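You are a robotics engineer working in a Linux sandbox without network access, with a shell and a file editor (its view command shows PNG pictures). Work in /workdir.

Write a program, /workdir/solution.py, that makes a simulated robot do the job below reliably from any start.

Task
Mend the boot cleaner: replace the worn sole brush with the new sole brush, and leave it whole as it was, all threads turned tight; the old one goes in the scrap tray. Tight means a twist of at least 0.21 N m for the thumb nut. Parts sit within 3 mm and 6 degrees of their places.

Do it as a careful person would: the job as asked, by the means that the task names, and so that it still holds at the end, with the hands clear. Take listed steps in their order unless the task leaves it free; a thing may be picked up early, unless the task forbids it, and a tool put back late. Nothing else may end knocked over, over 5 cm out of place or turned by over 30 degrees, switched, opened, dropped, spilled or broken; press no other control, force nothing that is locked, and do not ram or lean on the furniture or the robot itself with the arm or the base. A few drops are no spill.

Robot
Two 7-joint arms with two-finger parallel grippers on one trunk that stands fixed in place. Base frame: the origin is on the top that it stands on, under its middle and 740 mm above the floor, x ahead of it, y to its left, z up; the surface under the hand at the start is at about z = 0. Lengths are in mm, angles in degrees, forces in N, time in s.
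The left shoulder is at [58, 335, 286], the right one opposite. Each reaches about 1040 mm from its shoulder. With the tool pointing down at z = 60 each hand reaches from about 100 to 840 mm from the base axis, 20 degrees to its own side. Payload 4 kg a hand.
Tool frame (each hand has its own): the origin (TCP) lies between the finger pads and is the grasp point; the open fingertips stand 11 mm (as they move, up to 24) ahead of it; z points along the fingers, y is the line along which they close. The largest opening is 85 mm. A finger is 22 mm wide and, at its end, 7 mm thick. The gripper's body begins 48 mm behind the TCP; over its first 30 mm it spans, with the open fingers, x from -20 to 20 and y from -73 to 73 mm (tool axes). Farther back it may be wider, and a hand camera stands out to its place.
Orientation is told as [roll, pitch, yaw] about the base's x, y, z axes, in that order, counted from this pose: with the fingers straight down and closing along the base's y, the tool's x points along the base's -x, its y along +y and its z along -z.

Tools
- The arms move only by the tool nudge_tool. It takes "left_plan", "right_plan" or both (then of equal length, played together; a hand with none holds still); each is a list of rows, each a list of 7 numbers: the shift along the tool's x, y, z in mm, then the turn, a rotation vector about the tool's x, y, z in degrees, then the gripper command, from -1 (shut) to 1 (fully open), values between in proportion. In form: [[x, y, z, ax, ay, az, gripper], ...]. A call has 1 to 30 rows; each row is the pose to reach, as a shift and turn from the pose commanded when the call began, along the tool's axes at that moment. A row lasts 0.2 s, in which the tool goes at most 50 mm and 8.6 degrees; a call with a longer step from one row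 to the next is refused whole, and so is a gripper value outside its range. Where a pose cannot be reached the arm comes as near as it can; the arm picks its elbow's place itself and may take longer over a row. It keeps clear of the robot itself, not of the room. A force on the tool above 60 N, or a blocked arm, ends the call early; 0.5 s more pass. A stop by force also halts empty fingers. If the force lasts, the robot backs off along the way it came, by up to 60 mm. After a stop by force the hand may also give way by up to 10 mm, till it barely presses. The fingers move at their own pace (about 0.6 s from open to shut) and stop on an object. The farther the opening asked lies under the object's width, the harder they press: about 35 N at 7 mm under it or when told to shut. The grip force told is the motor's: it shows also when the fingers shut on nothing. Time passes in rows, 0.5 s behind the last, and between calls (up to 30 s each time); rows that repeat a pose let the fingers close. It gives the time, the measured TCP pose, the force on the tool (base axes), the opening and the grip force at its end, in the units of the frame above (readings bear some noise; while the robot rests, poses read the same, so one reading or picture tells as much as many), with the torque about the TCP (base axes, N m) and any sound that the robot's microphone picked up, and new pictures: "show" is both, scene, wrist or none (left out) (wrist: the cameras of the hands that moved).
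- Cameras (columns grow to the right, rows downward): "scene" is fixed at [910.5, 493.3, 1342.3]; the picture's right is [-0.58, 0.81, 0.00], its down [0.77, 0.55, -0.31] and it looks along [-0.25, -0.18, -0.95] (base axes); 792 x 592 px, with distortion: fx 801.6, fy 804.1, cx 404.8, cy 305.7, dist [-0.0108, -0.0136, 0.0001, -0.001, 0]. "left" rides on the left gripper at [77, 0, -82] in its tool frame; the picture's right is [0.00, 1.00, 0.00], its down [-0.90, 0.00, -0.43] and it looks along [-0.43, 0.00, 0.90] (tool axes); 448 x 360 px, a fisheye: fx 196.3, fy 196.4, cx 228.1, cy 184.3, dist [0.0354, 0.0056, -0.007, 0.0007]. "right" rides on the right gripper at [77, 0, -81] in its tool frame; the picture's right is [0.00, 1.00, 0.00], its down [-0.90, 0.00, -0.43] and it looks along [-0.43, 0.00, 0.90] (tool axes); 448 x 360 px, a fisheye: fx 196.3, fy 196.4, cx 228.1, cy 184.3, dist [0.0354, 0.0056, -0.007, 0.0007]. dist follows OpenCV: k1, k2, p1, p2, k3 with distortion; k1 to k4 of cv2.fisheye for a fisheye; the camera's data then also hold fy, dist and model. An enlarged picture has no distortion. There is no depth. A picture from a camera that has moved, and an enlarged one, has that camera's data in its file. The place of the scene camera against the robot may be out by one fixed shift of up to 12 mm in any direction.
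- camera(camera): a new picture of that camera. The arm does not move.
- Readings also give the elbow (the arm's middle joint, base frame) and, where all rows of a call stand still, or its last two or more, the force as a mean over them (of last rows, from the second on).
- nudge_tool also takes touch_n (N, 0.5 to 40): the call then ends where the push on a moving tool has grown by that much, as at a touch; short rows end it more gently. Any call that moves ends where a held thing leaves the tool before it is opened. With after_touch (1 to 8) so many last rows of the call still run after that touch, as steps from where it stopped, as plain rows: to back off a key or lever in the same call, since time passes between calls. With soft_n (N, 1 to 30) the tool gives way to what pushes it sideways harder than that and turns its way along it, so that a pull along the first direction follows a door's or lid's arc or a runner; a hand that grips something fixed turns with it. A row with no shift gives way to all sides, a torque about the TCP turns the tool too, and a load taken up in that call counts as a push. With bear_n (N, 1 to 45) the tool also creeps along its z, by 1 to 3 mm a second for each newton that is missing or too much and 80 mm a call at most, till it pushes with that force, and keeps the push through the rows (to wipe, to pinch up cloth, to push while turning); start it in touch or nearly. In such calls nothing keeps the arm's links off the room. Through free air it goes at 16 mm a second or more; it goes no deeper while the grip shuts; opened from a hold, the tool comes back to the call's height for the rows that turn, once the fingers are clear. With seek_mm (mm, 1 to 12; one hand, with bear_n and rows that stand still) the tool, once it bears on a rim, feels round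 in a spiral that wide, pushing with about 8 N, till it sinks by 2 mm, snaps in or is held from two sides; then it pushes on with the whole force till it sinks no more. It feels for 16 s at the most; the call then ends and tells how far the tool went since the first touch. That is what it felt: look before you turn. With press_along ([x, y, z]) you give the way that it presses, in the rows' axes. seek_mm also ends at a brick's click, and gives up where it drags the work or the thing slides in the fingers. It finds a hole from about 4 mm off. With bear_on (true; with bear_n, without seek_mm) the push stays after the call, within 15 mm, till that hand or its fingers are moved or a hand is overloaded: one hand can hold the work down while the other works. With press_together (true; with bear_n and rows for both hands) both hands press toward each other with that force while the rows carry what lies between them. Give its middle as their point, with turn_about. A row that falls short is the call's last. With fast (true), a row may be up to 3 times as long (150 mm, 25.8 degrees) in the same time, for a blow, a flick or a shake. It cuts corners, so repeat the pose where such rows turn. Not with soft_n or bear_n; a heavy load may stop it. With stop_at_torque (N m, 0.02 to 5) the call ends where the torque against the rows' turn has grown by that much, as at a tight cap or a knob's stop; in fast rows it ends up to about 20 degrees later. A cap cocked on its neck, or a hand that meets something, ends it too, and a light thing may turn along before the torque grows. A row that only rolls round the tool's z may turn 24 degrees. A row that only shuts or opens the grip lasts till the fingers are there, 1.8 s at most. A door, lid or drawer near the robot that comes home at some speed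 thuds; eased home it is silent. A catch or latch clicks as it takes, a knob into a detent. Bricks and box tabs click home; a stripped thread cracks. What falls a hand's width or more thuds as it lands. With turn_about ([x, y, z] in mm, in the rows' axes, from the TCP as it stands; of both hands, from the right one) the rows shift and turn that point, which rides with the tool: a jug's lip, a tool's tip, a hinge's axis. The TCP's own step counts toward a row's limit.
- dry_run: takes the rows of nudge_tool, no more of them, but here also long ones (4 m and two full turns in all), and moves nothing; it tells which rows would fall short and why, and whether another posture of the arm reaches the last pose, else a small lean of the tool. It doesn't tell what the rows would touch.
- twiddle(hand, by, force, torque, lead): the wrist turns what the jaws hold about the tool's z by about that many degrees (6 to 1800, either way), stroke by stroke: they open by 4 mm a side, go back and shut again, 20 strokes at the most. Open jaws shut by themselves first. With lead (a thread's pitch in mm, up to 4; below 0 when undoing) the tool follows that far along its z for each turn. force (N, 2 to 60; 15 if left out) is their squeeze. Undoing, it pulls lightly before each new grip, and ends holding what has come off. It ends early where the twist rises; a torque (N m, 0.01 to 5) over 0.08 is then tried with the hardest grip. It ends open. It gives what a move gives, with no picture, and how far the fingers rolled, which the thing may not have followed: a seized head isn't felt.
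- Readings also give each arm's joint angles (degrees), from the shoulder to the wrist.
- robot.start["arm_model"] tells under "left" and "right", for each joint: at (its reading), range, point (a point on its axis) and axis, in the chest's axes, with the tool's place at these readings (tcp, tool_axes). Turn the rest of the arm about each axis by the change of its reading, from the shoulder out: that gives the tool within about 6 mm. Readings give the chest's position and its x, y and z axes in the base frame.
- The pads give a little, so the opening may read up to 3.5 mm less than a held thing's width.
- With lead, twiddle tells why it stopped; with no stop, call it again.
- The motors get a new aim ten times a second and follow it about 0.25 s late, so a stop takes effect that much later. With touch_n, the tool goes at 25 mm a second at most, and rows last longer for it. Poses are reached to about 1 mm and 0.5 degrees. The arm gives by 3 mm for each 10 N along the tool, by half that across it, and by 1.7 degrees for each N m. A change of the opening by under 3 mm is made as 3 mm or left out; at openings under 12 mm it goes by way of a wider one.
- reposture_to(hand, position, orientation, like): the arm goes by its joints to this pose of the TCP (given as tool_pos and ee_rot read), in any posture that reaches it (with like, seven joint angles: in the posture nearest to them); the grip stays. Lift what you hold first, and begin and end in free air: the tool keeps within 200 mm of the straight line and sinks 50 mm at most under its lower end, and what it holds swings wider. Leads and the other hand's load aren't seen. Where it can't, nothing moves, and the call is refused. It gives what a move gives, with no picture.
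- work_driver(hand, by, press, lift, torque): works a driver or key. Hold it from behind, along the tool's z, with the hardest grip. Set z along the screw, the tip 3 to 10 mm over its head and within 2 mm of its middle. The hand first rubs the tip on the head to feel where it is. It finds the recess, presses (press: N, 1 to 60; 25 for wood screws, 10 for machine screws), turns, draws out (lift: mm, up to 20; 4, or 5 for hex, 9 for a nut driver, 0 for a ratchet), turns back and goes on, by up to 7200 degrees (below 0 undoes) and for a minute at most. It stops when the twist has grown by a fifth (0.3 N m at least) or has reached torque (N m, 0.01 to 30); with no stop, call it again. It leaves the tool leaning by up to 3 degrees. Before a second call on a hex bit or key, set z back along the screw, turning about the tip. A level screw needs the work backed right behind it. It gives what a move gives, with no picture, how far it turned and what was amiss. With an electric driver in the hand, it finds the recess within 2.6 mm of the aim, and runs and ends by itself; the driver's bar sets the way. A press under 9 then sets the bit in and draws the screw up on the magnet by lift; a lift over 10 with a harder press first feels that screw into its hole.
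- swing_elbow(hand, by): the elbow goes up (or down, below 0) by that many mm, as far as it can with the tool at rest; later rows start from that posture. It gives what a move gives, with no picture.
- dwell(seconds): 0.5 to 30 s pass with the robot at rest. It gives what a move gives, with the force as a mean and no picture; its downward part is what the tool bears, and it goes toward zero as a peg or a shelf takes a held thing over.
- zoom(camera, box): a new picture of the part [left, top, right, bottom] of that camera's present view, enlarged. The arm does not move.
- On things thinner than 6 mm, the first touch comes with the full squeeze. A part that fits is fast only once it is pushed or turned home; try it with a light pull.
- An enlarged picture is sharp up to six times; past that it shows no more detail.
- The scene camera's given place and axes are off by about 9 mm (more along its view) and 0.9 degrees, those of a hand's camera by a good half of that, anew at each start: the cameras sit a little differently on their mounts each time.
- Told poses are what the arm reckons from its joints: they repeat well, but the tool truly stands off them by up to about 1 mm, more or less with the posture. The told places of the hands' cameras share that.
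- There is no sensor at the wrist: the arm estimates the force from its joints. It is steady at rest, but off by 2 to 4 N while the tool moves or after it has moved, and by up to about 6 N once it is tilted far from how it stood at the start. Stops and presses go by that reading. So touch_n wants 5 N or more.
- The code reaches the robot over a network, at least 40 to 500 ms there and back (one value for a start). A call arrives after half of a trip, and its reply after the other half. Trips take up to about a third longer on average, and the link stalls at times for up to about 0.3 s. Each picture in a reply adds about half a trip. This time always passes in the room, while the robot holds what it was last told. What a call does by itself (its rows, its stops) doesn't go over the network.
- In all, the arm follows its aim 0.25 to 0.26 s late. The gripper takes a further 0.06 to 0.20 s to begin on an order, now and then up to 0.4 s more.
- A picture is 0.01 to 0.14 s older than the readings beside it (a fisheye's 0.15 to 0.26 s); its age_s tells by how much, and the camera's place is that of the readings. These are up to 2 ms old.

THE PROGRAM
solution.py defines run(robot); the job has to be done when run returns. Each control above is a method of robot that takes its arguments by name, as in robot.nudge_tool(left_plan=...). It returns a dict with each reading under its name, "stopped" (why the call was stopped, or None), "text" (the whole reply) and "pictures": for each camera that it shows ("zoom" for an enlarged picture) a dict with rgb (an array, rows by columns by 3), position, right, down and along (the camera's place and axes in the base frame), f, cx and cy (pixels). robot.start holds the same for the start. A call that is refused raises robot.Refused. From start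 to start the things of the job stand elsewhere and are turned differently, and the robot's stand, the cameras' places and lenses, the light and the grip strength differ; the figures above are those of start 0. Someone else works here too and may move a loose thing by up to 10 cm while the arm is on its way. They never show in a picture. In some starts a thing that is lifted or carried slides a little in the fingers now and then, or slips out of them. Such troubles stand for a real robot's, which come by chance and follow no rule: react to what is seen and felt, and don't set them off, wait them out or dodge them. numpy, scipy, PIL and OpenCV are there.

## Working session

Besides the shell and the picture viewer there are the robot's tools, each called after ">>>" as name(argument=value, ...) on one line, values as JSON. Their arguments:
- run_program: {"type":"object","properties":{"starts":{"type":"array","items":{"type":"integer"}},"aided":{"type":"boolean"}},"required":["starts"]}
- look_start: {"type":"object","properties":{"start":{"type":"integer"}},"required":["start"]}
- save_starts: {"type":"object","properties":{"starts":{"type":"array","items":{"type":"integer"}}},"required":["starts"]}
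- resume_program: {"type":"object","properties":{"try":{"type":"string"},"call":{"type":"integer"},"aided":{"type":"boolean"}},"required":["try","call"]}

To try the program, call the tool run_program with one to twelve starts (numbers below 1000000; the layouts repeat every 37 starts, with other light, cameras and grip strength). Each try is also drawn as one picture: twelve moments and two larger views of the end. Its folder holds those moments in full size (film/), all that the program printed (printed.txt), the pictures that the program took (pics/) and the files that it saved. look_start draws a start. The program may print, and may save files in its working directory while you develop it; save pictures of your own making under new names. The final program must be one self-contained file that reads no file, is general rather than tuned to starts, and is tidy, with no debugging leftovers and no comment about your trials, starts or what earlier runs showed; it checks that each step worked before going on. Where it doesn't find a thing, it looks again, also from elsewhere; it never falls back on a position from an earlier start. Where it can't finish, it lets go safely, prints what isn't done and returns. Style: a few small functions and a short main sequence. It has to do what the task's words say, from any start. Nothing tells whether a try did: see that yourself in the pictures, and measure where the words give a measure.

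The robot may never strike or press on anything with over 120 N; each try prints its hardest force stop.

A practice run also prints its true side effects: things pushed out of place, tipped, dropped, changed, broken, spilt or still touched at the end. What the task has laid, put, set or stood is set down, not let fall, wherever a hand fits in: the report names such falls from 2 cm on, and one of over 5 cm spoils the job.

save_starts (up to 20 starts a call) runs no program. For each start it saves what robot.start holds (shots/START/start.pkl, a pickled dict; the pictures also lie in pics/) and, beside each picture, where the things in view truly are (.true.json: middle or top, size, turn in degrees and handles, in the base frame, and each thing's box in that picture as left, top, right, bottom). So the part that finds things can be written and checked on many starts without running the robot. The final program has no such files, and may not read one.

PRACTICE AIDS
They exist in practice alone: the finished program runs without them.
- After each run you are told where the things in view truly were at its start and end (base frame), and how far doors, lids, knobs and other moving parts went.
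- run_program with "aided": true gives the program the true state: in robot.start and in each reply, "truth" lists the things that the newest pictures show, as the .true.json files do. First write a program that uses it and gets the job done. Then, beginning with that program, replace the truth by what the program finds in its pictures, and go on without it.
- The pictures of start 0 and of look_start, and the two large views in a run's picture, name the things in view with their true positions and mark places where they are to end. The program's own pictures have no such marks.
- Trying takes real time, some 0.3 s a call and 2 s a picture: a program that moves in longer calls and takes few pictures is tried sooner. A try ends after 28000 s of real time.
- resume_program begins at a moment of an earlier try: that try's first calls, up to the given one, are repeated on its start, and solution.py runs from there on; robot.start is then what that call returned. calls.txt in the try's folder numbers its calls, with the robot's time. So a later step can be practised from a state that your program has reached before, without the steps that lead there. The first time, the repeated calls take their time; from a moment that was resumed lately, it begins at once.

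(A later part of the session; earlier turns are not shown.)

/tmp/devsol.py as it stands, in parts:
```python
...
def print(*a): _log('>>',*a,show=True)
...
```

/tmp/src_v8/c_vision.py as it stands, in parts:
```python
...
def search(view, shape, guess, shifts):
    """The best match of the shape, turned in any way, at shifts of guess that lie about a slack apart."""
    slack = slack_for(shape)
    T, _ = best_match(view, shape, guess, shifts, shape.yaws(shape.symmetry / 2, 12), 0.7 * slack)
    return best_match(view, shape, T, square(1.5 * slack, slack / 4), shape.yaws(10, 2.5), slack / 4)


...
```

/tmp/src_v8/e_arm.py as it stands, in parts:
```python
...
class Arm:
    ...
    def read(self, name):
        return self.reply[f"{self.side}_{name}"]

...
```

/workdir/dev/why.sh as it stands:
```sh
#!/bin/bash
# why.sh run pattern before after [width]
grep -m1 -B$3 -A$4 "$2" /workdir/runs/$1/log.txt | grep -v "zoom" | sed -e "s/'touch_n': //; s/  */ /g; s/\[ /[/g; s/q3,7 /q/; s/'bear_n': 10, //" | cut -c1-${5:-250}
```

```bash
cd /workdir; cat > dev/lowers.py <<'E'
import sys,glob,re,collections
S=collections.defaultdict(list)
for a in sys.argv[1:]:
  for f in sorted(glob.glob(f'/workdir/runs/{a}*/log.txt')):
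    L=open(f).read().split('\n'); cur=None
    for l in L:
        if l.startswith('place '): cur=[l[6:].strip(),[]]
        elif cur and l.startswith('  #') and ' p[' in l: cur[1].append(l)
        elif cur and l.startswith('    lowered'):
            z=lambda l:float(re.search(r' p\[(.*?)\]',l)[1].split()[2])
            first=next((x for x in cur[1] if 'touch_n' in x and 'STOP' in x),None)
            off=[float(v) for v in re.search(r'\[(.*?)\]',l)[1].split()]
            gap=z(first)-z(cur[1][-1])+off[2] if first else 0
            S[cur[0]].append((f.split('/')[-2],re.search(r'#(\d+)',cur[1][-1])[1],round(gap),sum('seek_mm' in x for x in cur[1]),off[2])); cur=None
for k,v in S.items():
    bad=[x for x in v if x[2]>2.5 or x[3]]
    print(k,len(v),'odd',len(bad),' '.join(f'{x[0][:3]}_{x[0][9:]}#{x[1]}:g{x[2]}s{x[3]}e{x[4]:.0f}' for x in bad))
E
python3 dev/lowers.py 015 016 017 018 029 031 036; for s in 84 90; do dev/why.sh 036_start$s 'does not come free' 9 0 150; done; dev/why.sh 036_start81 'does not come free' 9 0 150;  grep -c 'does not come free' runs/0{15,16,17,18,29,31,36}*/log.txt | grep -v ':0'
```

```text
thumb nut 85 odd 0 
side brush 85 odd 1 036_86#120:g3s0e3
keeper frame 43 odd 1 036_81#171:g19s0e19
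worn sole brush scrap tray 41 odd 1 016_37#185:g3s0e3
new sole brush 4 odd 0 
new sole brush base 41 odd 27 015_0#231:g6s1e1 015_2#203:g3s1e-1 016_37#242:g3s1e1 016_9#191:g4s1e-0 017_17#226:g4s1e-0 017_7#207:g6s1e-0 017_8#235:g3s1e1 017_9#191:g4s1e-2 018_13#221:g5s1e2 018_16#206:g2s1e-1 018_4#205:g8s2e0 018_7#202:g3s1e-2 018_8#221:g3s1e-1 029_1#225:g5s1e0 029_26#203:g5s2e0 029_3#206:g5s1e1 029_5#200:g5s1e-0 029_8#243:g5s1e1 031_28#206:g5s1e-0 031_31#194:g15s4e5 031_31#219:g6s1e-2 036_76#208:g2s1e-0 036_80#204:g4s1e-1 036_83#209:g6s1e1 036_86#200:g4s1e-1 036_87#225:g3s1e1 036_89#199:g6s1e1
keeper frame base 40 odd 20 015_0#250:g80s1e1 015_2#225:g80s1e1 016_9#211:g76s1e0 017_7#228:g93s1e-0 017_8#255:g78s1e1 017_9#211:g69s1e-0 018_4#227:g94s1e2 018_7#223:g76s1e-0 018_9#214:g76s1e-1 029_11#209:g78s2e-0 029_26#224:g80s1e-0 029_3#227:g80s1e0 029_5#221:g78s1e-0 031_31#242:g92s1e0 031_33#240:g78s1e-1 036_74#249:g84s4e22 036_74#274:g81s1e2 036_76#230:g79s1e0 036_80#240:g76s1e-2 036_83#236:g92s4e61
side brush base 73 odd 68 015_18#258:g5s1e-0 015_18#283:g5s1e0 015_2#246:g76s2e-1 015_2#266:g75s1e0 016_1#241:g75s2e-1 016_1#269:g74s3e-2 016_37#282:g88s1e-0 016_37#303:g4s1e-1 016_9#236:g89s2e-1 016_9#257:g75s1e-0 017_10#265:g75s2e-0 017_10#289:g75s3e4 017_10#304:g75s3e-1 017_17#270:g75s3e-1 017_17#299:g75s3e-1 017_59#271:g89s1e0 017_7#249:g75s1e0 017_7#276:g4s3e2 017_8#277:g75s1e0 017_9#236:g88s3e3 017_9#248:g89s1e1 017_9#269:g74s1e-1 018_13#269:g76s1e0 018_13#297:g6s0e1 018_16#249:g74s1e-0 018_16#275:g90s2e1 018_7#247:g75s1e-0 018_7#279:g74s1e4 018_7#315:g75s1e-1 018_8#265:g76s1e0 018_8#292:g90s2e0 018_9#237:g75s1e-0 018_9#264:g89s1e0 029_1#273:g88s2e-1 029_1#298:g74s1e-2 029_11#235:g76s1e1 029_11#258:g89s1e-0 029_19#263:g91s2e1 029_19#291:g90s2e-0 029_20#233:g75s1e-0 029_20#257:g89s1e-0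 029_26#251:g90s1e0 029_26#279:g76s1e1 029_3#258:g75s1e-1 029_3#286:g89s1e-0 029_5#248:g89s1e-0 029_8#297:g89s2e-0 029_8#328:g90s1e1 031_28#249:g75s1e-0 031_28#274:g75s1e-1 031_31#269:g90s1e0 031_31#293:g90s2e0 031_33#263:g89s1e-0 031_33#288:g89s1e-0 036_74#302:g90s2e1 036_74#327:g77s1e1 036_76#252:g75s1e0 036_76#276:g74s1e-1 036_78#351:g89s2e-1 036_80#284:g74s1e-1 036_84#278:g5s0e-0 036_84#304:g75s1e-0 036_86#244:g3s0e-1 036_86#279:g89s1e-1 036_89#241:g75s1e-1 036_89#266:g76s1e1 036_90#262:g91s2e1 036_90#290:g90s2e1
thumb nut base 57 odd 19 015_2#286:g6s1e-2 016_37#324:g4s1e-1 017_10#325:g6s1e0 017_17#362:g5s1e-2 017_59#333:g4s1e-1 017_9#288:g4s1e-1 017_9#331:g4s1e-3 018_13#319:g7s1e-0 018_16#297:g7s1e0 029_1#369:g6s1e-1 029_11#281:g5s1e-1 029_11#326:g7s1e0 029_19#313:g5s1e-0 029_3#309:g3s1e-2 029_5#291:g5s1e-1 036_74#363:g7s1e1 036_78#373:g3s1e-2 036_80#311:g6s1e-0 036_89#288:g7s1e-0
worn sole brush 3 odd 0 
 #227 l 1 {6.0} t638.5 p[318.8 -139. 24.6] r[0.4 0.1 -150.3] F[0.9 1.2 5.3] Tz-0.07 o85.2/0.1 q22,-72 
 #228 l 1 t639.9 p[319.5 -138.4 25.1] r[0.5 0.1 -150.3] F[-0.2 0.9 4.9] Tz0.12 o72.0/33.3 q22,-72 
 fit#229 FRAME [318.3 -139.7 0.1 29.8 0. 0. ] share 0.97
 fit#229 FRAME [318.3 -139.7 0.1 29.8 0. 0. ] share 0.97
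 fit#229 FRAME [318.3 -139.7 0.1 29.8 -0. -0. ] share 0.97
 hold change [0.7 -0.7 0.1 0. -0. -0. ] now [0.7 -0.7 -24.9 180. 0. 0. ]
 #230 l 5 {7} t643.0 p[318.8 -139.2 32.3] r[0.5 0.1 -150.3] F[2.3 1. -1.3] Tz0.14 o72.0/32.3 q22,-72 ['STOP5 touch']
 #231 l 1 {12} t644.1 p[318.8 -138.8 24.9] r[0.4 0.1 -150.3] F[2.5 1.5 0.9] Tz0.13 o72.0/33.1 q22,-72 
>> the keeper frame does not come free; trying again
locate base
 #142 l 17 t454.4 p[547.1 72.1 185.3] r[-0.1 -0.2 -163.5] F[-0.1 1.7 -1.2] Tz0.08 o85.1/0.1 q34,-28 
 fit#143 BASE [546. 71.9 0. 16.7 0. 0. ] share 0.91
 #144 l 9 t457.4 p[545.2 73.4 80. ] r[-0.1 -0.2 -163.5] F[1.4 0.3 0.4] Tz0.03 o85.1/0.1 q31,-24 
 #145 l 1 {6.0} t459.2 p[545.7 73.1 54.1] r[-0.1 -0.2 -163.5] F[2. 0.4 3.3] Tz0.04 o85.1/0.0 q30,-23 
 #146 l 1 t460.3 p[545.8 73.2 54.7] r[-0.1 -0.2 -163.5] F[1.7 1.1 3.1] Tz0.03 o71.9/35.1 q30,-23 
 #147 l 5 {7} t462.2 p[545.4 73.7 60.2] r[-0.1 -0.2 -163.5] F[1.3 -0.2 -0.7] Tz0.04 o71.9/34.7 q30,-23 ['STOP5 touch']
 #148 l 1 {12} t463.1 p[545.5 73.4 55.1] r[-0.1 -0.2 -163.5] F[0.3 -0.6 -0.5] Tz0.03 o71.9/34.8 q30,-23 
>> the keeper frame does not come free; trying again
 #127 l 2 t393.4 p[386.3 65.5 169.3] r[0.2 0.1 5.6] F[1.4 -1.1 -1.1] Tz-0.05 o74.5/0.1 q-46,110 
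 #128 l swing_elbow {'by': 200} t394.9 p[386.3 65.6 169.3] r[0.2 0.1 5.6] F[0.5 0.4 -1.2] Tz-0.14 o74.5/0.0 q-30,119 ['left hand out of reach, approac
 fit#129 BASE [487.5 80.3 0. 5.5 0. 0. ] share 0.90
 #130 l 8 t397.2 p[388.6 70.9 139.6] r[0.2 0.1 5.6] F[-1.4 -0.1 -1.5] Tz-0.03 o74.5/0.1 q-28,119 
 #131 l 1 {6.0} t399.3 p[387.6 71.1 99.8] r[0.2 0.1 5.5] F[-0.1 0.3 0.6] Tz-0.03 o74.5/0.1 q-26,116 
 #132 l 1 t400.3 p[387.9 70.4 100. ] r[0.1 0.1 5.5] F[-0.2 -1.7 0.6] Tz-0.02 o50.1/44.0 q-26,117 
 #133 l 5 {7} t401.7 p[388.8 70.4 102.5] r[0.1 0.1 5.6] F[1.4 -2.8 -0.7] Tz0.0 o50.1/44.0 q-26,117 ['STOP4 touch']
 #134 l 1 {12} t402.5 p[388.8 70.4 100.8] r[0.1 0.1 5.5] F[1. -3.1 0.6] Tz0.02 o50.1/44.3 q-26,117 
>> the side brush does not come free; trying again
runs/018_start9/log.txt:1
runs/036_start81/log.txt:2
runs/036_start84/log.txt:1
runs/036_start90/log.txt:1
```

```bash
cd /workdir; dev/why.sh 036_start88 'missed the new sole' 16 24 150; python3 dev/events.py runs/036_start88 runs/036_start87| cut -c1-150 | head -24; dev/why.sh 036_start87 'Stopped' 22 0 150
```

```text
 lowered worn sole brush off [-0.9 1. 0. 0.1 0.2 -0.2]
 #187 r 1 t576.4 p[383.5 -297.2 28.7] r[0.1 0.2 177.9] F[-0.7 -1. 0.2] Tz-0.06 o67.9/0.1 q0,-7 
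 #188 r 1 {15} t578.4 p[382.9 -296.8 59.2] r[0. 0.2 177.9] F[0.6 -1. -0.1] Tz0.09 o67.9/0.0 q1,-7 
locate scrap tray
 #189 r 9 t581.2 p[383.2 -296.9 179. ] r[0. 0. 178.3] F[-0.5 -1.3 -0.2] Tz-0.04 o67.9/0.0 q1,-7 
 fit#190 TRAY [397.7 -296.9 0. -1.9 0. 0. ] share 1.00
move new sole brush base
locate new sole brush
 #191 r 16 t586.2 p[768.8 -238.8 99.6] r[0.1 0.1 -172.8] F[-1.2 -0.7 1.6] Tz-0.08 o67.9/0.0 q1,0 
 fit#192 NEW_BRUSH [913.3 -218.7 0. 87.1 0. 0. ] share 0.83
fetch new sole brush
 #193 r 18 t592.6 p[907.1 -219.2 86.1] r[25.9 4.5 -91.9] F[1.3 0.3 0.4] Tz-0.17 o73.9/0.0 q-7,78 
 #194 r 2 {6.0} t595.5 p[907.1 -219. 36.2] r[25.9 4.5 -92. ] F[1.8 0.1 1.3] Tz-0.17 o73.9/0.1 q-7,77 
 #195 r 1 t597.5 p[911. -218.8 50.7] r[26.4 4.6 -91.9] F[1.4 0.2 10.2] Tz-0.1 o42.5/20.6 q-7,78 
>> the fingers missed the new sole brush; trying again
 #196 r 1 t599.4 p[910.8 -218.8 50.2] r[26.3 4.6 -91.9] F[1.7 -0.2 -0.1] Tz-0.22 o68.4/0.1 q-7,78 
 #197 r 1 {15} t601.4 p[907.5 -219. 66.6] r[25.8 4.5 -91.9] F[1.4 0.2 0.1] Tz-0.04 o68.4/0.1 q-7,78 
move new sole brush base
locate new sole brush
 #198 r 18 t605.9 p[769.1 -237.1 99.9] r[0.1 -0.1 -172.5] F[-1.1 -0.1 0.1] Tz-0.05 o68.4/0.1 q0,0 
 fit#199 NEW_BRUSH [923.2 -218.2 0. 85.3 0. 0. ] share 0.85
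fetch new sole brush
 #200 r 18 t612.3 p[917.3 -218.6 87.1] r[27.2 5.6 -93.7] F[1.5 0.1 -0.3] Tz-0.05 o74.4/0.1 q-7,76 
 #201 r 2 {6.0} t615.2 p[916.9 -218.7 37.6] r[27.1 5.6 -93.2] F[1.2 -0.5 1. ] Tz0.05 o74.4/0.2 q-7,76 
 #202 r 1 t617.3 p[920.2 -218.5 51.5] r[28.2 5.7 -93.1] F[0.6 1.5 11.4] Tz-0.25 o42.7/24.7 q-7,76 
>> the fingers missed the new sole brush; trying again
 #203 r 1 t619.2 p[919.7 -218.6 51. ] r[28.1 5.7 -93. ] F[1.2 1.3 0.7] Tz-0.21 o68.4/0.1 q-7,76 
 #204 r 1 {15} t621.2 p[917.3 -218.5 67.6] r[27.6 5.6 -93.1] F[0.9 1.2 0.6] Tz-0.12 o68.4/0.1 q-7,76 
move new sole brush base
locate new sole brush
 #205 r 18 t625.8 p[768.8 -237.4 100.3] r[-0.1 -0.2 -172.6] F[-0.8 -2. -1.4] Tz-0.05 o68.4/0.1 q0,0 
 fit#206 NEW_BRUSH [932.5 -217.7 0. 84.2 0. 0. ] share 0.81
fetch new sole brush
 #207 r 18 t631.9 p[925.9 -219.1 87.8] r[29.2 6.6 -94.5] F[2.3 -0.4 0.3] Tz-0.11 o74.4/0.0 q-7,75 
 #208 r 2 {6.0} t634.8 p[925.8 -218.7 38.2] r[29.2 6.5 -94.5] F[1.2 0.2 0.6] Tz-0.11 o74.4/0.0 q-7,74 
 #209 r 1 t636.3 p[929.1 -218.5 52.3] r[29.6 6.7 -94.5] F[1.7 0.3 10.7] Tz-0.11 o42.7/27.7 q-7,74 
>> the fingers missed the new sole brush; trying again
036_start88 102 LOST thumb nut [449. -75. 142.   0.] [ 523. -162.   22.    0.] t 376.2 stopped in row 11 (right hand): the held thing left the tool; t
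036_start88 123 slide thumb nut [  1.   0. -21.   0.] [  1.   0. -21.   4.] z 37 
036_start88 126 LOST thumb nut [ 575. -263.    9.    4.] [ 575. -263.    8.    0.] t 433.8 
036_start88 134 slide side brush [ 10.   0. -28.   0.] [ 10.   0. -33.   2.] z 168 
036_start88 195 MOVED new sole brush [ 913. -217.   20.    0.] [ 922. -216.   26.   16.] t 597.5 
036_start88 196 MOVED new sole brush [ 922. -216.   26.   16.] [ 923. -217.   20.    0.] t 599.4 
036_start88 202 MOVED new sole brush [ 923. -217.   20.    0.] [ 932. -216.   25.   15.] t 617.3 
036_start88 203 MOVED new sole brush [ 932. -216.   25.   15.] [ 932. -216.   20.    0.] t 619.2 
036_start88 209 MOVED new sole brush [ 932. -216.   20.    0.] [ 942. -215.   25.   14.] t 636.3 
036_start88 210 MOVED new sole brush [ 942. -215.   25.   14.] [ 945. -215.   20.    0.] t 638.1 
036_start88 216 MOVED new sole brush [ 945. -215.   20.    0.] [ 956. -214.   25.   14.] t 655.8 
036_start88 217 MOVED new sole brush [ 956. -214.   25.   14.] [ 953. -214.   20.    0.] t 657.7 
036_start88 223 MOVED new sole brush [ 953. -214.   20.    0.] [ 963. -214.   25.   13.] t 675.8 
036_start88 224 MOVED new sole brush [ 963. -214.   25.   13.] [ 957. -213.   20.    0.] t 677.6 
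036_start88 230 MOVED new sole brush [ 957. -213.   20.    0.] [ 968. -213.   25.   14.] t 695.5 
036_start88 231 MOVED new sole brush [ 968. -213.   25.   14.] [ 964. -212.   20.    0.] t 697.5 
036_start88 237 MOVED new sole brush [ 964. -212.   20.    0.] [ 975. -212.   25.   13.] t 715.0 
036_start88 238 MOVED new sole brush [ 975. -212.   25.   13.] [ 973. -212.   20.    0.] t 716.7 
036_start87 145 slide side brush [-12.   0. -28.   0.] [-12.   0. -32.   2.] z 169 
036_start87 205 LOST new sole brush [253. 225.  34.   0.] [249. 224.  20.   0.] t 595.0 stopped in row 5 (right hand): the held thing left the tool; t
036_start87 244 slide keeper frame [  0.  -0. -14.   0.] [ -0.  -0. -18.   0.] z 144 
036_start87 263 LOST side brush [95. -1. 45.  0.] [88. -2. 34. 29.] t 722.0 stopped in row 3 (left hand): the held thing left the tool; the commanded 
 fit#261 SIDE_BRUSH [106.5 -3.5 -0.6 179.7 -0.1 0. ] share 0.87
 hold change [0.4 0.8 -1.2 -0. -0. -0.1] now [0.4 0.8 -67.2 -0.1 0. 0. ]
 #262 l 4 {7} t717.0 p[106.7 -1.2 74.2] r[0.2 -0.1 179.7] F[0.3 0.5 -0.5] Tz-0.19 o49.9/40.2 q-1,-82 
 #263 l 3 {12} t722.0 p[107. -1. 182.] r[0.2 -0.1 179.7] F[0.1 0.4 -0.4] Tz-0.17 o38.5/0.0 q-2,-82 ['STOP3 the held thing left the tool']
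>> the side brush slipped from the fingers; trying again
 #264 l 1 t723.5 p[107. -1. 182.] r[0.2 -0.1 179.7] F[0.2 0.3 -0.5] Tz-0.14 o68.4/0.0 q-2,-82 
 #265 l 1 {15} t725.5 p[107. -0.5 212. ] r[0.2 -0.1 179.7] F[-0.2 0.4 -0.1] Tz-0.02 o68.4/0.1 q-2,-82 
recover side brush
track_down side brush
 #266 l 17 t729.8 p[106.3 -1.9 339.7] r[-0.1 0.1 98.4] F[0.4 -0.7 -0.4] Tz-0.11 o68.4/0.0 q-10,-1 
 #267 camera {'camera': 'left'}
 #268 l 21 t735.7 p[60. 14.3 476.7] r[0. -0.2 -12.8] F[1.3 -0.4 0. ] Tz0.05 o68.4/0.2 q-22,102 
 #269 l 3 t737.2 p[60.1 14.2 476.6] r[0. -0.2 -12.7] F[1.3 -0.4 0. ] Tz0.06 o68.4/0.0 q-22,102 
 #271 l 21 t742.8 p[103.7 -34. 350. ] r[0. -0.1 97. ] F[0.5 0.5 0.1] Tz-0.01 o68.4/0.0 q-10,-2 
 #272 l 5 t744.6 p[103.7 -33.8 222. ] r[0. 0. 97.] F[-0.9 0.3 1.1] Tz-0.08 o68.4/0.1 q-7,-2 
 #274 l 21 t750.2 p[134.4 22.4 190.9] r[0. 0.1 -153. ] F[1.3 -1.6 0.6] Tz0.02 o68.4/0.0 q7,-102 
 rest [99.9 -0.4 38. ] tilt 179 yaw 7 xz 0.0 overlap 0.76 | true [([88.0, -2.0, 34.0], 29, -171.0)]
turn_up side brush
fetch side brush
>> Stopped: the side brush cannot be handled where it lies. Not done: put in the side brush, put in the side brush, put on the thumb nut, put on the t
```

```bash
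cd /workdir; ls; ls runs | tail -30; wc -l src/*.py; cat src/a_geometry.py src/b_shapes.py
```

```text
__pycache__
dev
pics
runs
shots
solution.py
src
start0
030_start32
030_start33
030_start34
030_start35
030_start36
031_start28
031_start31
031_start33
032_start20
032_start3
032_start30
032_start33
033_start3
033_start30
033_start33
033_start5
034_start30
035_start30
036_start74
036_start76
036_start78
036_start80
036_start81
036_start83
036_start84
036_start86
036_start87
036_start88
036_start89
036_start90
   94 src/a_geometry.py
  126 src/b_shapes.py
  211 src/c_vision.py
   77 src/d_table.py
  191 src/e_arm.py
  560 src/f_job.py
 1259 total
"""Mends the boot cleaner: takes it apart, swaps the sole brush and builds it up again.

Poses are 4x4 matrices in the base frame, in mm. A hand's pose has its origin at the TCP, z up
the wrist, y along the fingers' travel and the camera on its -x side. A part's pose has its
origin in the middle of its underside.
"""
from contextlib import suppress
from functools import partial
from itertools import product

import cv2
import numpy as np
from numpy.linalg import inv, norm
from scipy import ndimage
from scipy.optimize import least_squares, minimize
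from scipy.spatial.transform import Rotation


class Unfinished(Exception):
    """The job cannot go on."""


class Setback(Unfinished):
    """A step failed in a way that another attempt may mend."""


# ---------------------------------------------------------------- poses

def pose(x=0.0, y=0.0, z=0.0, yaw=0.0, pitch=0.0, roll=0.0):
    T = np.eye(4)
    T[:3, :3] = Rotation.from_euler("xyz", [roll, pitch, yaw], degrees=True).as_matrix()
    T[:3, 3] = x, y, z
    return T


def step(d):
    """The pose of a shift and a rotation vector in degrees."""
    T = pose(*d[:3])
    T[:3, :3] = Rotation.from_rotvec(d[3:], degrees=True).as_matrix()
    return T


def step_between(A, B):
    D = inv(A) @ B
    return np.r_[D[:3, 3], Rotation.from_matrix(D[:3, :3]).as_rotvec(degrees=True)]


def apply(T, points):
    return np.asarray(points, float) @ T[:3, :3].T + T[:3, 3]


def wrap(angle):
    return (angle + 180) % 360 - 180


def bearing(v):
    return np.degrees(np.arctan2(v[1], v[0]))


def yaw_of(T):
    return bearing(T[:2, 0])


def tilt_of(T):
    return np.degrees(np.arccos(np.clip(T[2, 2], -1, 1)))


def raised(T, dz):
    return pose(z=dz) @ T


def at_height(T, z):
    return raised(T, z - T[2, 3])


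def levelled(T):
    return pose(*T[:3, 3], yaw_of(T))


def apart(A, B):
    return norm(A[:2, 3] - B[:2, 3])


def grid(*axes):
    return np.stack(np.meshgrid(*axes, indexing="ij"), -1).reshape(-1, len(axes))


def span(reach, pitch):
    return np.arange(-int(reach / pitch), int(reach / pitch) + 1) * pitch


def square(reach, pitch):
    return grid(span(reach, pitch), span(reach, pitch))


# ---------------------------------------------------------------- the parts' shapes

class Outline:
    """The rim of an upright prism with round corners, as points with outward normals.

    cue names the colour in which the inside stands out from what lies round it.
    """

    def __init__(self, length, width, radius, bottom, top, cue, x=0.0, count=80):
        t = (np.arange(count) + 0.5) / count
        a, b, arc = length / 2 - radius, width / 2 - radius, np.pi / 2 * radius
        ends = np.cumsum([0] + [2 * b, arc, 2 * a, arc] * 2)
        knots = np.repeat([[a, -b], [a, b], [-a, b], [-a, -b], [a, -b]], 2, axis=0)[1:]
        angle = np.interp(t * ends[-1], ends, np.repeat(np.arange(5), 2)[:-1] * np.pi / 2)
        self.normals = np.c_[np.cos(angle), np.sin(angle), 0 * t]
        core = [np.interp(t * ends[-1], ends, knots[:, k]) for k in (0, 1)]
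        self.points = np.c_[core[0] + x, core[1], 0 * t + top] + radius * self.normals
        self.drop, self.cue = top - bottom, cue

    def silhouette(self, eye):
        """The rim seen from eye (part frame): the bottom one where the side shows."""
        facing = ((eye[..., None, :] - self.points) * self.normals).sum(-1) > 0
        return self.points - facing[..., None] * [0, 0, self.drop]


def block(length, width, bottom, top, x=0.0, y=0.0):
    return np.array([[x - length / 2, y - width / 2, bottom], [x + length / 2, y + width / 2, top]])


def disc(radius, bottom, top):
    return np.concatenate([apply(pose(yaw=yaw), grid([radius], [0], [bottom, top])) for yaw in range(0, 360, 20)])


def underside(blocks, T, pitch=15):
    """Points spread over the faces that look down when the blocks stand at T."""
    points = []
    for box in blocks:
        lattice = grid(*(np.linspace(a, b, 2 + int((b - a) / pitch)) for a, b in box.T))
        below = lattice - T[2, :3]
        points.append(lattice[((below < box[0] - 0.2) | (below > box[1] + 0.2)).any(1)])
    return apply(T, np.concatenate(points))


def lowest(blocks, T):
    return min(apply(T, grid(*box.T))[:, 2].min() for box in blocks)


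def hand_blocks(opening):
    """The room that a hand takes: fingers, links, body, camera and wrist."""
    tip = np.interp(opening, [30, 50, 72, 85], [24, 21, 16, 11])
    jaws = [part for side in (1, -1) for part in (
        block(22, 10, -tip, 40, y=side * (opening / 2 + 5)),
        block(38, 28, 30 - tip, 80, y=side * (opening / 2 + 14)))]
    return jaws + [block(70, 80, 60, 150), block(130, 110, 150, 300)]


CAMERA, PAD = block(40, 50, 68, 110, x=-77), 14.0


class Shape:
    """What a thing looks like (outlines), the room it takes (blocks) and how it is gripped."""

    def __init__(self, outlines, blocks, symmetry=180, width=0.0, grip_height=0.0, grip_shifts=(0,)):
        self.outlines, self.blocks, self.width = outlines, blocks, width
        self.turns = [pose(yaw=yaw) for yaw in range(0, 360, symmetry)]
        self.symmetry, self.round = symmetry, symmetry < 90
        self.grips = [pose(yaw=yaw) @ pose(x, 0, grip_height)
                      for x in grip_shifts for yaw in range(0, 360, min(symmetry, 180))]
        bounds = np.array([np.min(blocks, axis=(0, 1)), np.max(blocks, axis=(0, 1))])
        (self.length, _, self.height), self.corners = np.ptp(bounds, axis=0), grid(*bounds.T)
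        self.core = np.array([bounds[:, 0].mean(), 0, grip_height - PAD])

    def yaws(self, reach, pitch):
        return [pose(yaw=yaw) for yaw in span(0 if self.round else reach, pitch)]


POST_X, POST_TOP, THREAD_START, THREAD_END, LEAD = 100.0, 123.0, 117.0, 109.0, 1.25
BASE = Shape([Outline(270, 140, 20, 1, 10.8, "green", count=160)],
             [block(262, 132, 0, 14), block(8, 8, 14, POST_TOP, POST_X), block(8, 8, 14, POST_TOP, -POST_X)])
TRAY = Shape([Outline(220, 110, 10, 0, 30, "red")], [block(214, 104, 0, 30)])
NEW_BRUSH, WORN_BRUSH = (
    Shape([Outline(170.2, 50.2, 0.5, 0, 15.6, cue, count=320)], [block(170, 50, 0, 16), block(130, 46, 16, 41)],
          width=50, grip_height=25, grip_shifts=(15, 26)) for cue in ("warm", "any"))
FRAME = Shape([Outline(244.3, 72.3, 0.5, 4, 4, "any", count=160), Outline(142, 44.6, 0.5, 3, 4, "any"),
               Outline(9, 9, 4.5, 4, 4, "any", POST_X, 20), Outline(9, 9, 4.5, 4, 4, "any", -POST_X, 20)],
              [block(244, 72, 0, 4), block(122, 6, 4, 24, y=34), block(122, 6, 4, 24, y=-34)],
              width=72, grip_height=25, grip_shifts=(0, 25))
SIDE_BRUSH = Shape([Outline(29.5, 49.4, 1, 1, 75, "warm"), Outline(9.8, 9.8, 4.9, 75, 75, "dark", count=24)],
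                   [block(30, 50, 0, 75), block(25, 46, 32, 72, x=27.5)], 360, width=50, grip_height=66)
NUT = Shape([Outline(28.7, 28.7, 14.35, 5.7, 16, "warm", count=60),
             Outline(9.5, 9.5, 4.75, 16.3, 16.3, "dark", count=24)],
            [block(26, 26, 5.7, 16), block(14, 14, 0, 5.7)], 30, width=30, grip_height=27)

# The small parts' convex pieces, and the ways in which they may come to rest: their axis' tilt and the turn about it.
PIECES = {NUT: [disc(14.7, 5.7, 16), disc(7, 0, 5.7)],
          SIDE_BRUSH: [grid(*block(30, 50, 0, 75).T), grid(*block(24, 42, 37, 72, x=27).T)]}
RESTS = {NUT: [(0, 0), (90, 0), (179, 0)],
         SIDE_BRUSH: [(0, 0), (56, 0), (90, 0), (90, 90), (90, 180), (90, 270), (179, 180)]}


class Thing:
    """A thing on the table or, while it is seated, on the cleaner's base."""

    def __init__(self, name, shape, base=None, seat=None, seated=False):
        self.name, self.shape, self.base, self.seat, self.seated = name, shape, base, seat, seated
        self.loose_pose, self.spot, self.astray = None, None, False

    @property
    def pose(self):
        return self.base.pose @ self.seat if self.seated and self.base.pose is not None else self.loose_pose

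    @pose.setter
    def pose(self, T):
        self.loose_pose, self.seated = T, False

    @property
    def solids(self):
        return [] if self.pose is None else [(self.pose, box) for box in self.shape.blocks]


def leaning(part, middle, toward, lean):
    """A hand with its pads round the level pose middle, leaning toward a bearing, its tips above the part's foot."""
    hand = pose(*middle[:3, 3], toward, lean) @ pose(z=PAD, yaw=yaw_of(middle) - toward)
    tips = lowest(hand_blocks(part.shape.width) + hand_blocks(part.shape.width + 24), hand)
    return raised(hand, max(0, lowest(part.shape.blocks, part.pose) + 2 - tips))
```

```bash
cd /workdir; cat src/c_vision.py src/d_table.py
```

```text
# ---------------------------------------------------------------- vision

CUES = {"green": [-0.5, 1, -0.5], "warm": [0.5, 0, -0.5], "red": [0.5, -0.5, 0], "dark": [-0.17] * 3}
FULL_CONTRAST = 0.12


class View:
    """A picture and the pose of its camera, corrected by the error of the camera's mount."""

    def __init__(self, picture, mount=np.eye(4)):
        self.lens = picture
        self.told = pose(*picture["position"])
        axes = np.c_[picture["right"], picture["down"], picture["along"]]
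        self.told[:3, :3] = Rotation.from_matrix(axes).as_matrix()
        self.pose, self.solids = self.told @ mount, []
        self.colours = np.log(cv2.GaussianBlur(picture["rgb"].astype(np.float32), (0, 0), 0.7) + 25)

    def project(self, points):
        x, y, z = np.moveaxis(apply(inv(self.pose), points), -1, 0)
        model, k = self.lens.get("model"), self.lens.get("dist")
        if model == "fisheye":
            r = np.hypot(x, y) + 1e-9
            t = np.arctan2(r, z)
            scale = np.where(t < 1.1, t * np.polyval([*k[::-1], 1], t * t), 9) / r
        else:
            scale = 1 / np.maximum(z, 1e-3)
            if model == "radial":
                scale = scale * np.polyval([k[1], k[0], 1], np.minimum((x * x + y * y) * scale ** 2, 2))
        f, fy = self.lens["f"], self.lens.get("fy", self.lens["f"])
        return np.stack([self.lens["cx"] + f * x * scale, self.lens["cy"] + fy * y * scale], -1)

    def sample(self, pixels):
        """Log colours at pixels; NaN outside the picture."""
        flat = np.clip(pixels, -9, 9999).astype(np.float32).reshape(-1, pixels.shape[-2], 2)
        parts = [cv2.remap(self.colours, flat[i:i + 30000], None, cv2.INTER_LINEAR, borderValue=(np.nan,) * 3)
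                 for i in range(0, len(flat), 30000)]
        return np.concatenate(parts).reshape(*pixels.shape[:-1], 3)


def contrast(inside, outside, cue):
    change = np.nan_to_num(inside - outside)
    if cue == "any":
        return 0.5 * norm(change, axis=-1)
    return change @ np.float32(CUES[cue])


def hidden(eye, points, solids):
    """Which points lie behind one of the solids, each a (pose, block) pair."""
    behind = np.zeros(points.shape[:-1], bool)
    for T, box in solids:
        start, ray = apply(inv(T), eye), (points - eye) @ T[:3, :3]
        cuts = [(corner - start) / np.where(np.abs(ray) < 1e-9, 1e-9, ray) for corner in box]
        enter, leave = np.minimum(*cuts).max(-1), np.maximum(*cuts).min(-1)
        behind |= (enter < leave) & (leave > 0) & ((1 - enter) * norm(ray, axis=-1) > 3)
    return behind


def best_match(view, shape, guess, shifts, turns, slack):
    """Tries the shape at shifts (base frame) and turns (own frame) of guess; gives the best pose and its score."""
    best, best_score = guess, -1.0
    outlines = [o for o in shape.outlines if np.ptp(o.points[:, 0]) > 3 * slack]
    shifts = np.pad(shifts, [(0, 0), (0, 3 - shifts.shape[1])])
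    for turn in turns:
        T = guess @ turn
        eyes = apply(inv(T), view.pose[:3, 3] - shifts)
        scores = []
        for outline in outlines:
            some = slice(None, None, 2 if slack < 2.5 else 4)
            rim = apply(T, outline.silhouette(eyes)[:, some]) + shifts[:, None]
            out = slack * outline.normals[some] @ T[:3, :3].T
            gain = contrast(view.sample(view.project(rim - out)), view.sample(view.project(rim + out)), outline.cue)
            scores.append(np.tanh(gain / FULL_CONTRAST))
        score = np.concatenate(scores, axis=1).mean(1)
        if score.max() > best_score:
            best, best_score = pose(*shifts[score.argmax()]) @ T, score.max()
    return best, best_score


def search(view, shape, guess, shifts):
    """The best match of the shape, turned in any way, at shifts of guess that lie about a slack apart."""
    slack = slack_for(shape)
    T, _ = best_match(view, shape, guess, shifts, shape.yaws(shape.symmetry / 2, 12), 0.7 * slack)
    return best_match(view, shape, T, square(1.5 * slack, slack / 4), shape.yaws(10, 2.5), slack / 4)


def slack_for(shape):
    return np.clip(shape.length / 8, 5, 14)


def find_edges(view, shape, T, reach, solids):
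    """Seeks the picture's edge within reach mm of each visible point of the shape's outlines.

    Gives the points (part frame), their edges' pixels and normals, the mm per pixel there and
    how many points were in sight.
    """
    eye, found, in_sight = view.pose[:3, 3], [], 0
    solids = solids + view.solids + [(T, box) for box in shape.blocks]
    for outline in shape.outlines:
        local = outline.silhouette(apply(inv(T), eye))
        rim, out = apply(T, local), outline.normals @ T[:3, :3].T
        pixel = view.project(rim)
        along = view.project(rim + 0.1 * np.cross(out, T[:3, 2])) - pixel
        along /= norm(along, axis=1, keepdims=True) + 1e-12
        across = along[:, ::-1] * [1, -1]
        across *= np.sign(((view.project(rim + 0.1 * out) - pixel) * across).sum(1))[:, None]
        grain = ((rim - eye) @ view.pose[:3, 2]) / view.lens["f"]
        half = max(2.5, reach / max(np.median(grain), 0.05))
        offsets = span(half + 1.5, 0.5)
        lines = pixel[:, None] + offsets[:, None] * across[:, None]
        profile = np.mean([view.sample(lines + k * along[:, None]) for k in (-1.5, 0, 1.5)], axis=0)
        gain = contrast(profile[:, :-4], profile[:, 4:], outline.cue)
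        offsets = offsets[2:-2]
        peaks = (gain[:, 1:-1] >= gain[:, :-2]) & (gain[:, 1:-1] > gain[:, 2:])
        i = 1 + (peaks * gain[:, 1:-1] * np.exp(-0.5 * (offsets[1:-1] / half) ** 2)).argmax(1)
        a, b, c = (gain[np.arange(len(i)), i + k] for k in (-1, 0, 1))
        offset = offsets[i] + 0.25 * (c - a) / np.maximum(2 * b - a - c, 1e-6)
        seen = np.isfinite(profile).all((1, 2)) & ~hidden(eye, rim, solids)
        good = seen & (b > FULL_CONTRAST / 4) & (b >= a) & (b >= c)
        in_sight += seen.sum()
        found.append(np.c_[local, pixel + offset[:, None] * across, across, grain][good])
    return np.concatenate(found), in_sight


def misfit(view, T, edges):
    """How many pixels each edge lies off the outline."""
    return ((view.project(apply(T, edges[:, :3])) - edges[:, 3:5]) * edges[:, 5:7]).sum(1)


FLAT = np.array([30, 30, 0, 0, 0, 20])
LEVEL = np.array([30, 30, 10, 0, 0, 20])
HELD = np.array([30, 30, 10, 0, 10, 20])
FREE = np.array([30, 30, 10, 10, 10, 20])


def refine(views, shape, T, freedom, solids, reaches=(3, 1.5, 0.8)):
    """Fits the outlines to the views' edges; gives the pose and the share of them that match."""
    freedom = freedom * [1, 1, 1, 1, 1, not shape.round]
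    for reach in reaches:
        edges, in_sight = zip(*(find_edges(view, shape, T, reach, solids) for view in views))
        if sum(map(len, edges)) < 15:
            return T, 0.0

        def errors(d):
            return np.concatenate([misfit(v, T @ step(d * freedom), e) for v, e in zip(views, edges)] + [d])
        fit = least_squares(errors, np.zeros(6), loss="cauchy", f_scale=max(0.7, reach), max_nfev=25)
        T = T @ step(fit.x * freedom)
    grain = np.concatenate(edges)[:, 7]
    close = np.abs(fit.fun[:-6]) < np.maximum(1.0, 0.6 / grain)
    return T, close.sum() / max(sum(in_sight), 40)


def calibrate(views, T, solids):
    """Fits the mount's error and the base's pose to views of the base from several hand poses."""
    mount, spread = inv(views[0].told) @ views[0].pose, np.array([5, 5, 5, 1, 1, 1])

    def place(x):
        for view in views:
            view.pose = view.told @ mount @ step(x[:6] * spread)
        return T @ step(x[6:] * FLAT)
    own = [refine([v], BASE, best_match(v, BASE, T, square(24, 3), BASE.yaws(4, 2), 3)[0], FREE, solids)[0]
           for v in views]
    edges = [find_edges(view, BASE, fitted, 1, solids)[0] for view, fitted in zip(views, own)]

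    def errors(x):
        base = place(x)
        return np.concatenate([misfit(v, base, e) * e[:, 7] for v, e in zip(views, edges)] + [x])
    x = least_squares(errors, np.zeros(12), loss="soft_l1", f_scale=0.5).x
    return mount @ step(x[:6] * spread), place(x), np.median(np.abs(errors(x)))


def stain(view, points, solids):
    """Which of a raster of points are in sight, and which of these show the yellow of wood or brass."""
    red, green, blue = np.moveaxis(view.sample(view.project(points)), -1, 0)
    yellow = np.minimum(red, green) - blue
    seen = np.isfinite(yellow) & ~hidden(view.pose[:3, 3], points, solids + view.solids)
    return seen, seen & (yellow > np.percentile(np.r_[yellow[seen], 0], 25) + 0.18) & (yellow > red - green - 0.04)


def climb(score, place, start):
    """The best of the poses place(x) near x = start, and its score."""
    options = {"initial_simplex": start + 10 * np.eye(len(start) + 1, len(start)), "xatol": 0.5, "fatol": 0.005}
    fit = minimize(lambda x: -score(place(x)), start, method="Nelder-Mead", options=options)
    return place(fit.x), -fit.fun


def resting_pose(views, shape, place, solids):
    """The way of resting near the place whose silhouette best covers the yellow in the views, and its overlap."""
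    grain, middle = shape.length / 36, pose(*shape.corners.mean(0))
    side = span(2.4 * shape.length, grain)
    points = (grid(side, side, [0]) + place).reshape(len(side), -1, 3)
    seen, yellow = map(np.array, zip(*(stain(view, points, solids) for view in views)))
    dab = cv2.getStructuringElement(cv2.MORPH_ELLIPSE, (9, 9))[None]
    yellow = seen & ndimage.binary_opening(ndimage.binary_closing(yellow, dab), dab)

    def lay(tilt, spin, x):
        T = pose(*place[:2] + x[:2], 0, 2 * x[2], tilt) @ pose(yaw=spin) @ inv(middle)
        return raised(T, place[2] - apply(T, np.concatenate(PIECES[shape]))[:, 2].min())

    def overlap(T):
        cover = np.zeros(seen.shape, np.uint8)
        for (view, layer), piece in product(zip(views, cover), PIECES[shape]):
            eye, rays = view.pose[:3, 3] - place, apply(T, piece) - view.pose[:3, 3]
            cells = ((eye - rays * eye[2] / rays[:, 2:])[:, 1::-1] - side[0]) / grain
            cv2.fillConvexPoly(layer, cv2.convexHull(np.int32(16 * cells).copy()), 1, shift=4)
        doubt = 1 + 0.15 * np.count_nonzero(cover & ~seen)
        return np.count_nonzero(cover & yellow) / (np.count_nonzero(cover & seen | yellow) + doubt)
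    starts = product(RESTS[shape], grid([0], [0], range(0, 180, 20)))
    flat = max((climb(overlap, partial(lay, *rest), start) for rest, start in starts), key=lambda fit: fit[1])
    propped = climb(overlap, lambda d: flat[0] @ middle @ step(d) @ inv(middle), np.zeros(6))
    return propped if propped[1] > flat[1] + 0.03 else flat

# ---------------------------------------------------------------- the table

CELL, TALL = 5.0, 290.0
CORNER, CELLS = np.array([-400.0, -850.0]), (320, 340)
RASTER = (CELL * grid(*map(np.arange, CELLS), [0]) + [*CORNER, 0]).reshape(*CELLS, 3)
FEET = {"left": np.array([60.0, 330.0]), "right": np.array([60.0, -330.0])}
MAST = np.array([-55.0, 0.0])
TRUNK = [(pose(*foot), block(86, 86, 0, 340)) for foot in FEET.values()] + [
    (pose(), block(130, 96, 0, 110, x=-17)), (pose(*MAST), block(44, 44, 0, 900))]


def cell_of(points):
    cells = np.clip(np.round((points[..., :2] - CORNER) / CELL).astype(int), 0, np.subtract(CELLS, 1))
    return cells[..., 0], cells[..., 1]


def relief(solids):
    """The height of the solids over each cell."""
    heights = np.zeros(CELLS, np.float32)
    for corners in sorted((apply(T, grid(*box.T)) for T, box in solids), key=lambda corners: corners[:, 2].max()):
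        cv2.fillConvexPoly(heights, cv2.convexHull(np.int32(cell_of(corners)[::-1]).T.copy()), corners[:, 2].max())
    return heights


def between_edges(steps, occupied):
    """Which lines of cells may be table and which surely are, given the long straight steps along them."""
    lines, used, edges = np.arange(len(steps)), np.flatnonzero(occupied), np.flatnonzero(steps > 300 / CELL)
    ends = np.array([edges[edges < used[0]].max(initial=0), edges[edges > used[-1]].min(initial=len(steps))])
    sure = np.where(np.abs(ends - used[[0, -1]]) < 200 / CELL, ends, used[[0, -1]])
    return [(lines > first) & (lines < last) for first, last in (ends, sure)]


class Table:
    """Where the top is bare of unknown things, where one stands (tall), where it is surely there (firm),
    and how far each cell lies from its edges (inland)."""

    def __init__(self):
        self.bare = self.firm = self.inland = np.zeros(CELLS, bool)
        self.tall = ~self.bare

    def chart(self, views, solids):
        occupied = relief(solids) > 0
        nearby = ndimage.binary_dilation(occupied, iterations=12) & ~ndimage.binary_dilation(occupied, iterations=4)
        bare, foreign, steps = np.zeros(CELLS), np.zeros(CELLS), [0, 0]
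        for view in views:
            colours = view.sample(view.project(RASTER))
            colours[hidden(view.pose[:3, 3], RASTER, solids + view.solids)] = np.nan
            change = cv2.blur(np.nan_to_num(colours - np.nanmedian(colours[nearby], axis=0), nan=9), (3, 3))
            light = change.mean(2)
            seen, tint = light < 0.8, norm(change - light[..., None], axis=2)
            like = (tint < 0.04) & (np.abs(light) < 0.5)
            bare, foreign = bare + like, foreign + (seen & ~like)
            for axis in (0, 1):
                ahead, behind = np.roll(change, 2, axis), np.roll(change, -2, axis)
                jump = norm(ahead - behind, axis=2) + 3 * (ahead - behind).std(axis=2)
                edge = (jump > 0.15) & (jump < 3) & (np.roll(like, 3, axis) | np.roll(like, -3, axis))
                runs = ndimage.binary_opening(edge, np.ones((1, 20) if axis == 0 else (20, 1)))
                steps[axis] = np.maximum(steps[axis], runs.sum(1 - axis))
        core = ndimage.binary_erosion(occupied, iterations=3)
        maybe, sure = map(np.outer, *(between_edges(steps[axis], core.any(1 - axis)) for axis in (0, 1)))
        self.bare = maybe & ndimage.binary_opening((bare > foreign) | occupied, iterations=3)
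        self.inland = CELL * ndimage.distance_transform_edt(np.pad(maybe, 1))[1:-1, 1:-1]
        self.firm = ndimage.binary_erosion(sure, iterations=6)
        self.tall = maybe & ndimage.binary_opening((bare <= foreign) & (foreign > 0), iterations=5)

    def heights(self, solids, margin=10):
        size = 1 + 2 * round(margin / CELL)
        return cv2.dilate(np.maximum(relief(solids), np.float32(TALL) * self.tall), np.ones((size, size), np.uint8))

    def room(self, solids):
        """How far each cell lies from the next one that is not bare."""
        return CELL * ndimage.distance_transform_edt(self.bare & (relief(solids) == 0))


def headroom(heights, points):
    return (points[..., 2] - heights[cell_of(points)]).min(-1)
```

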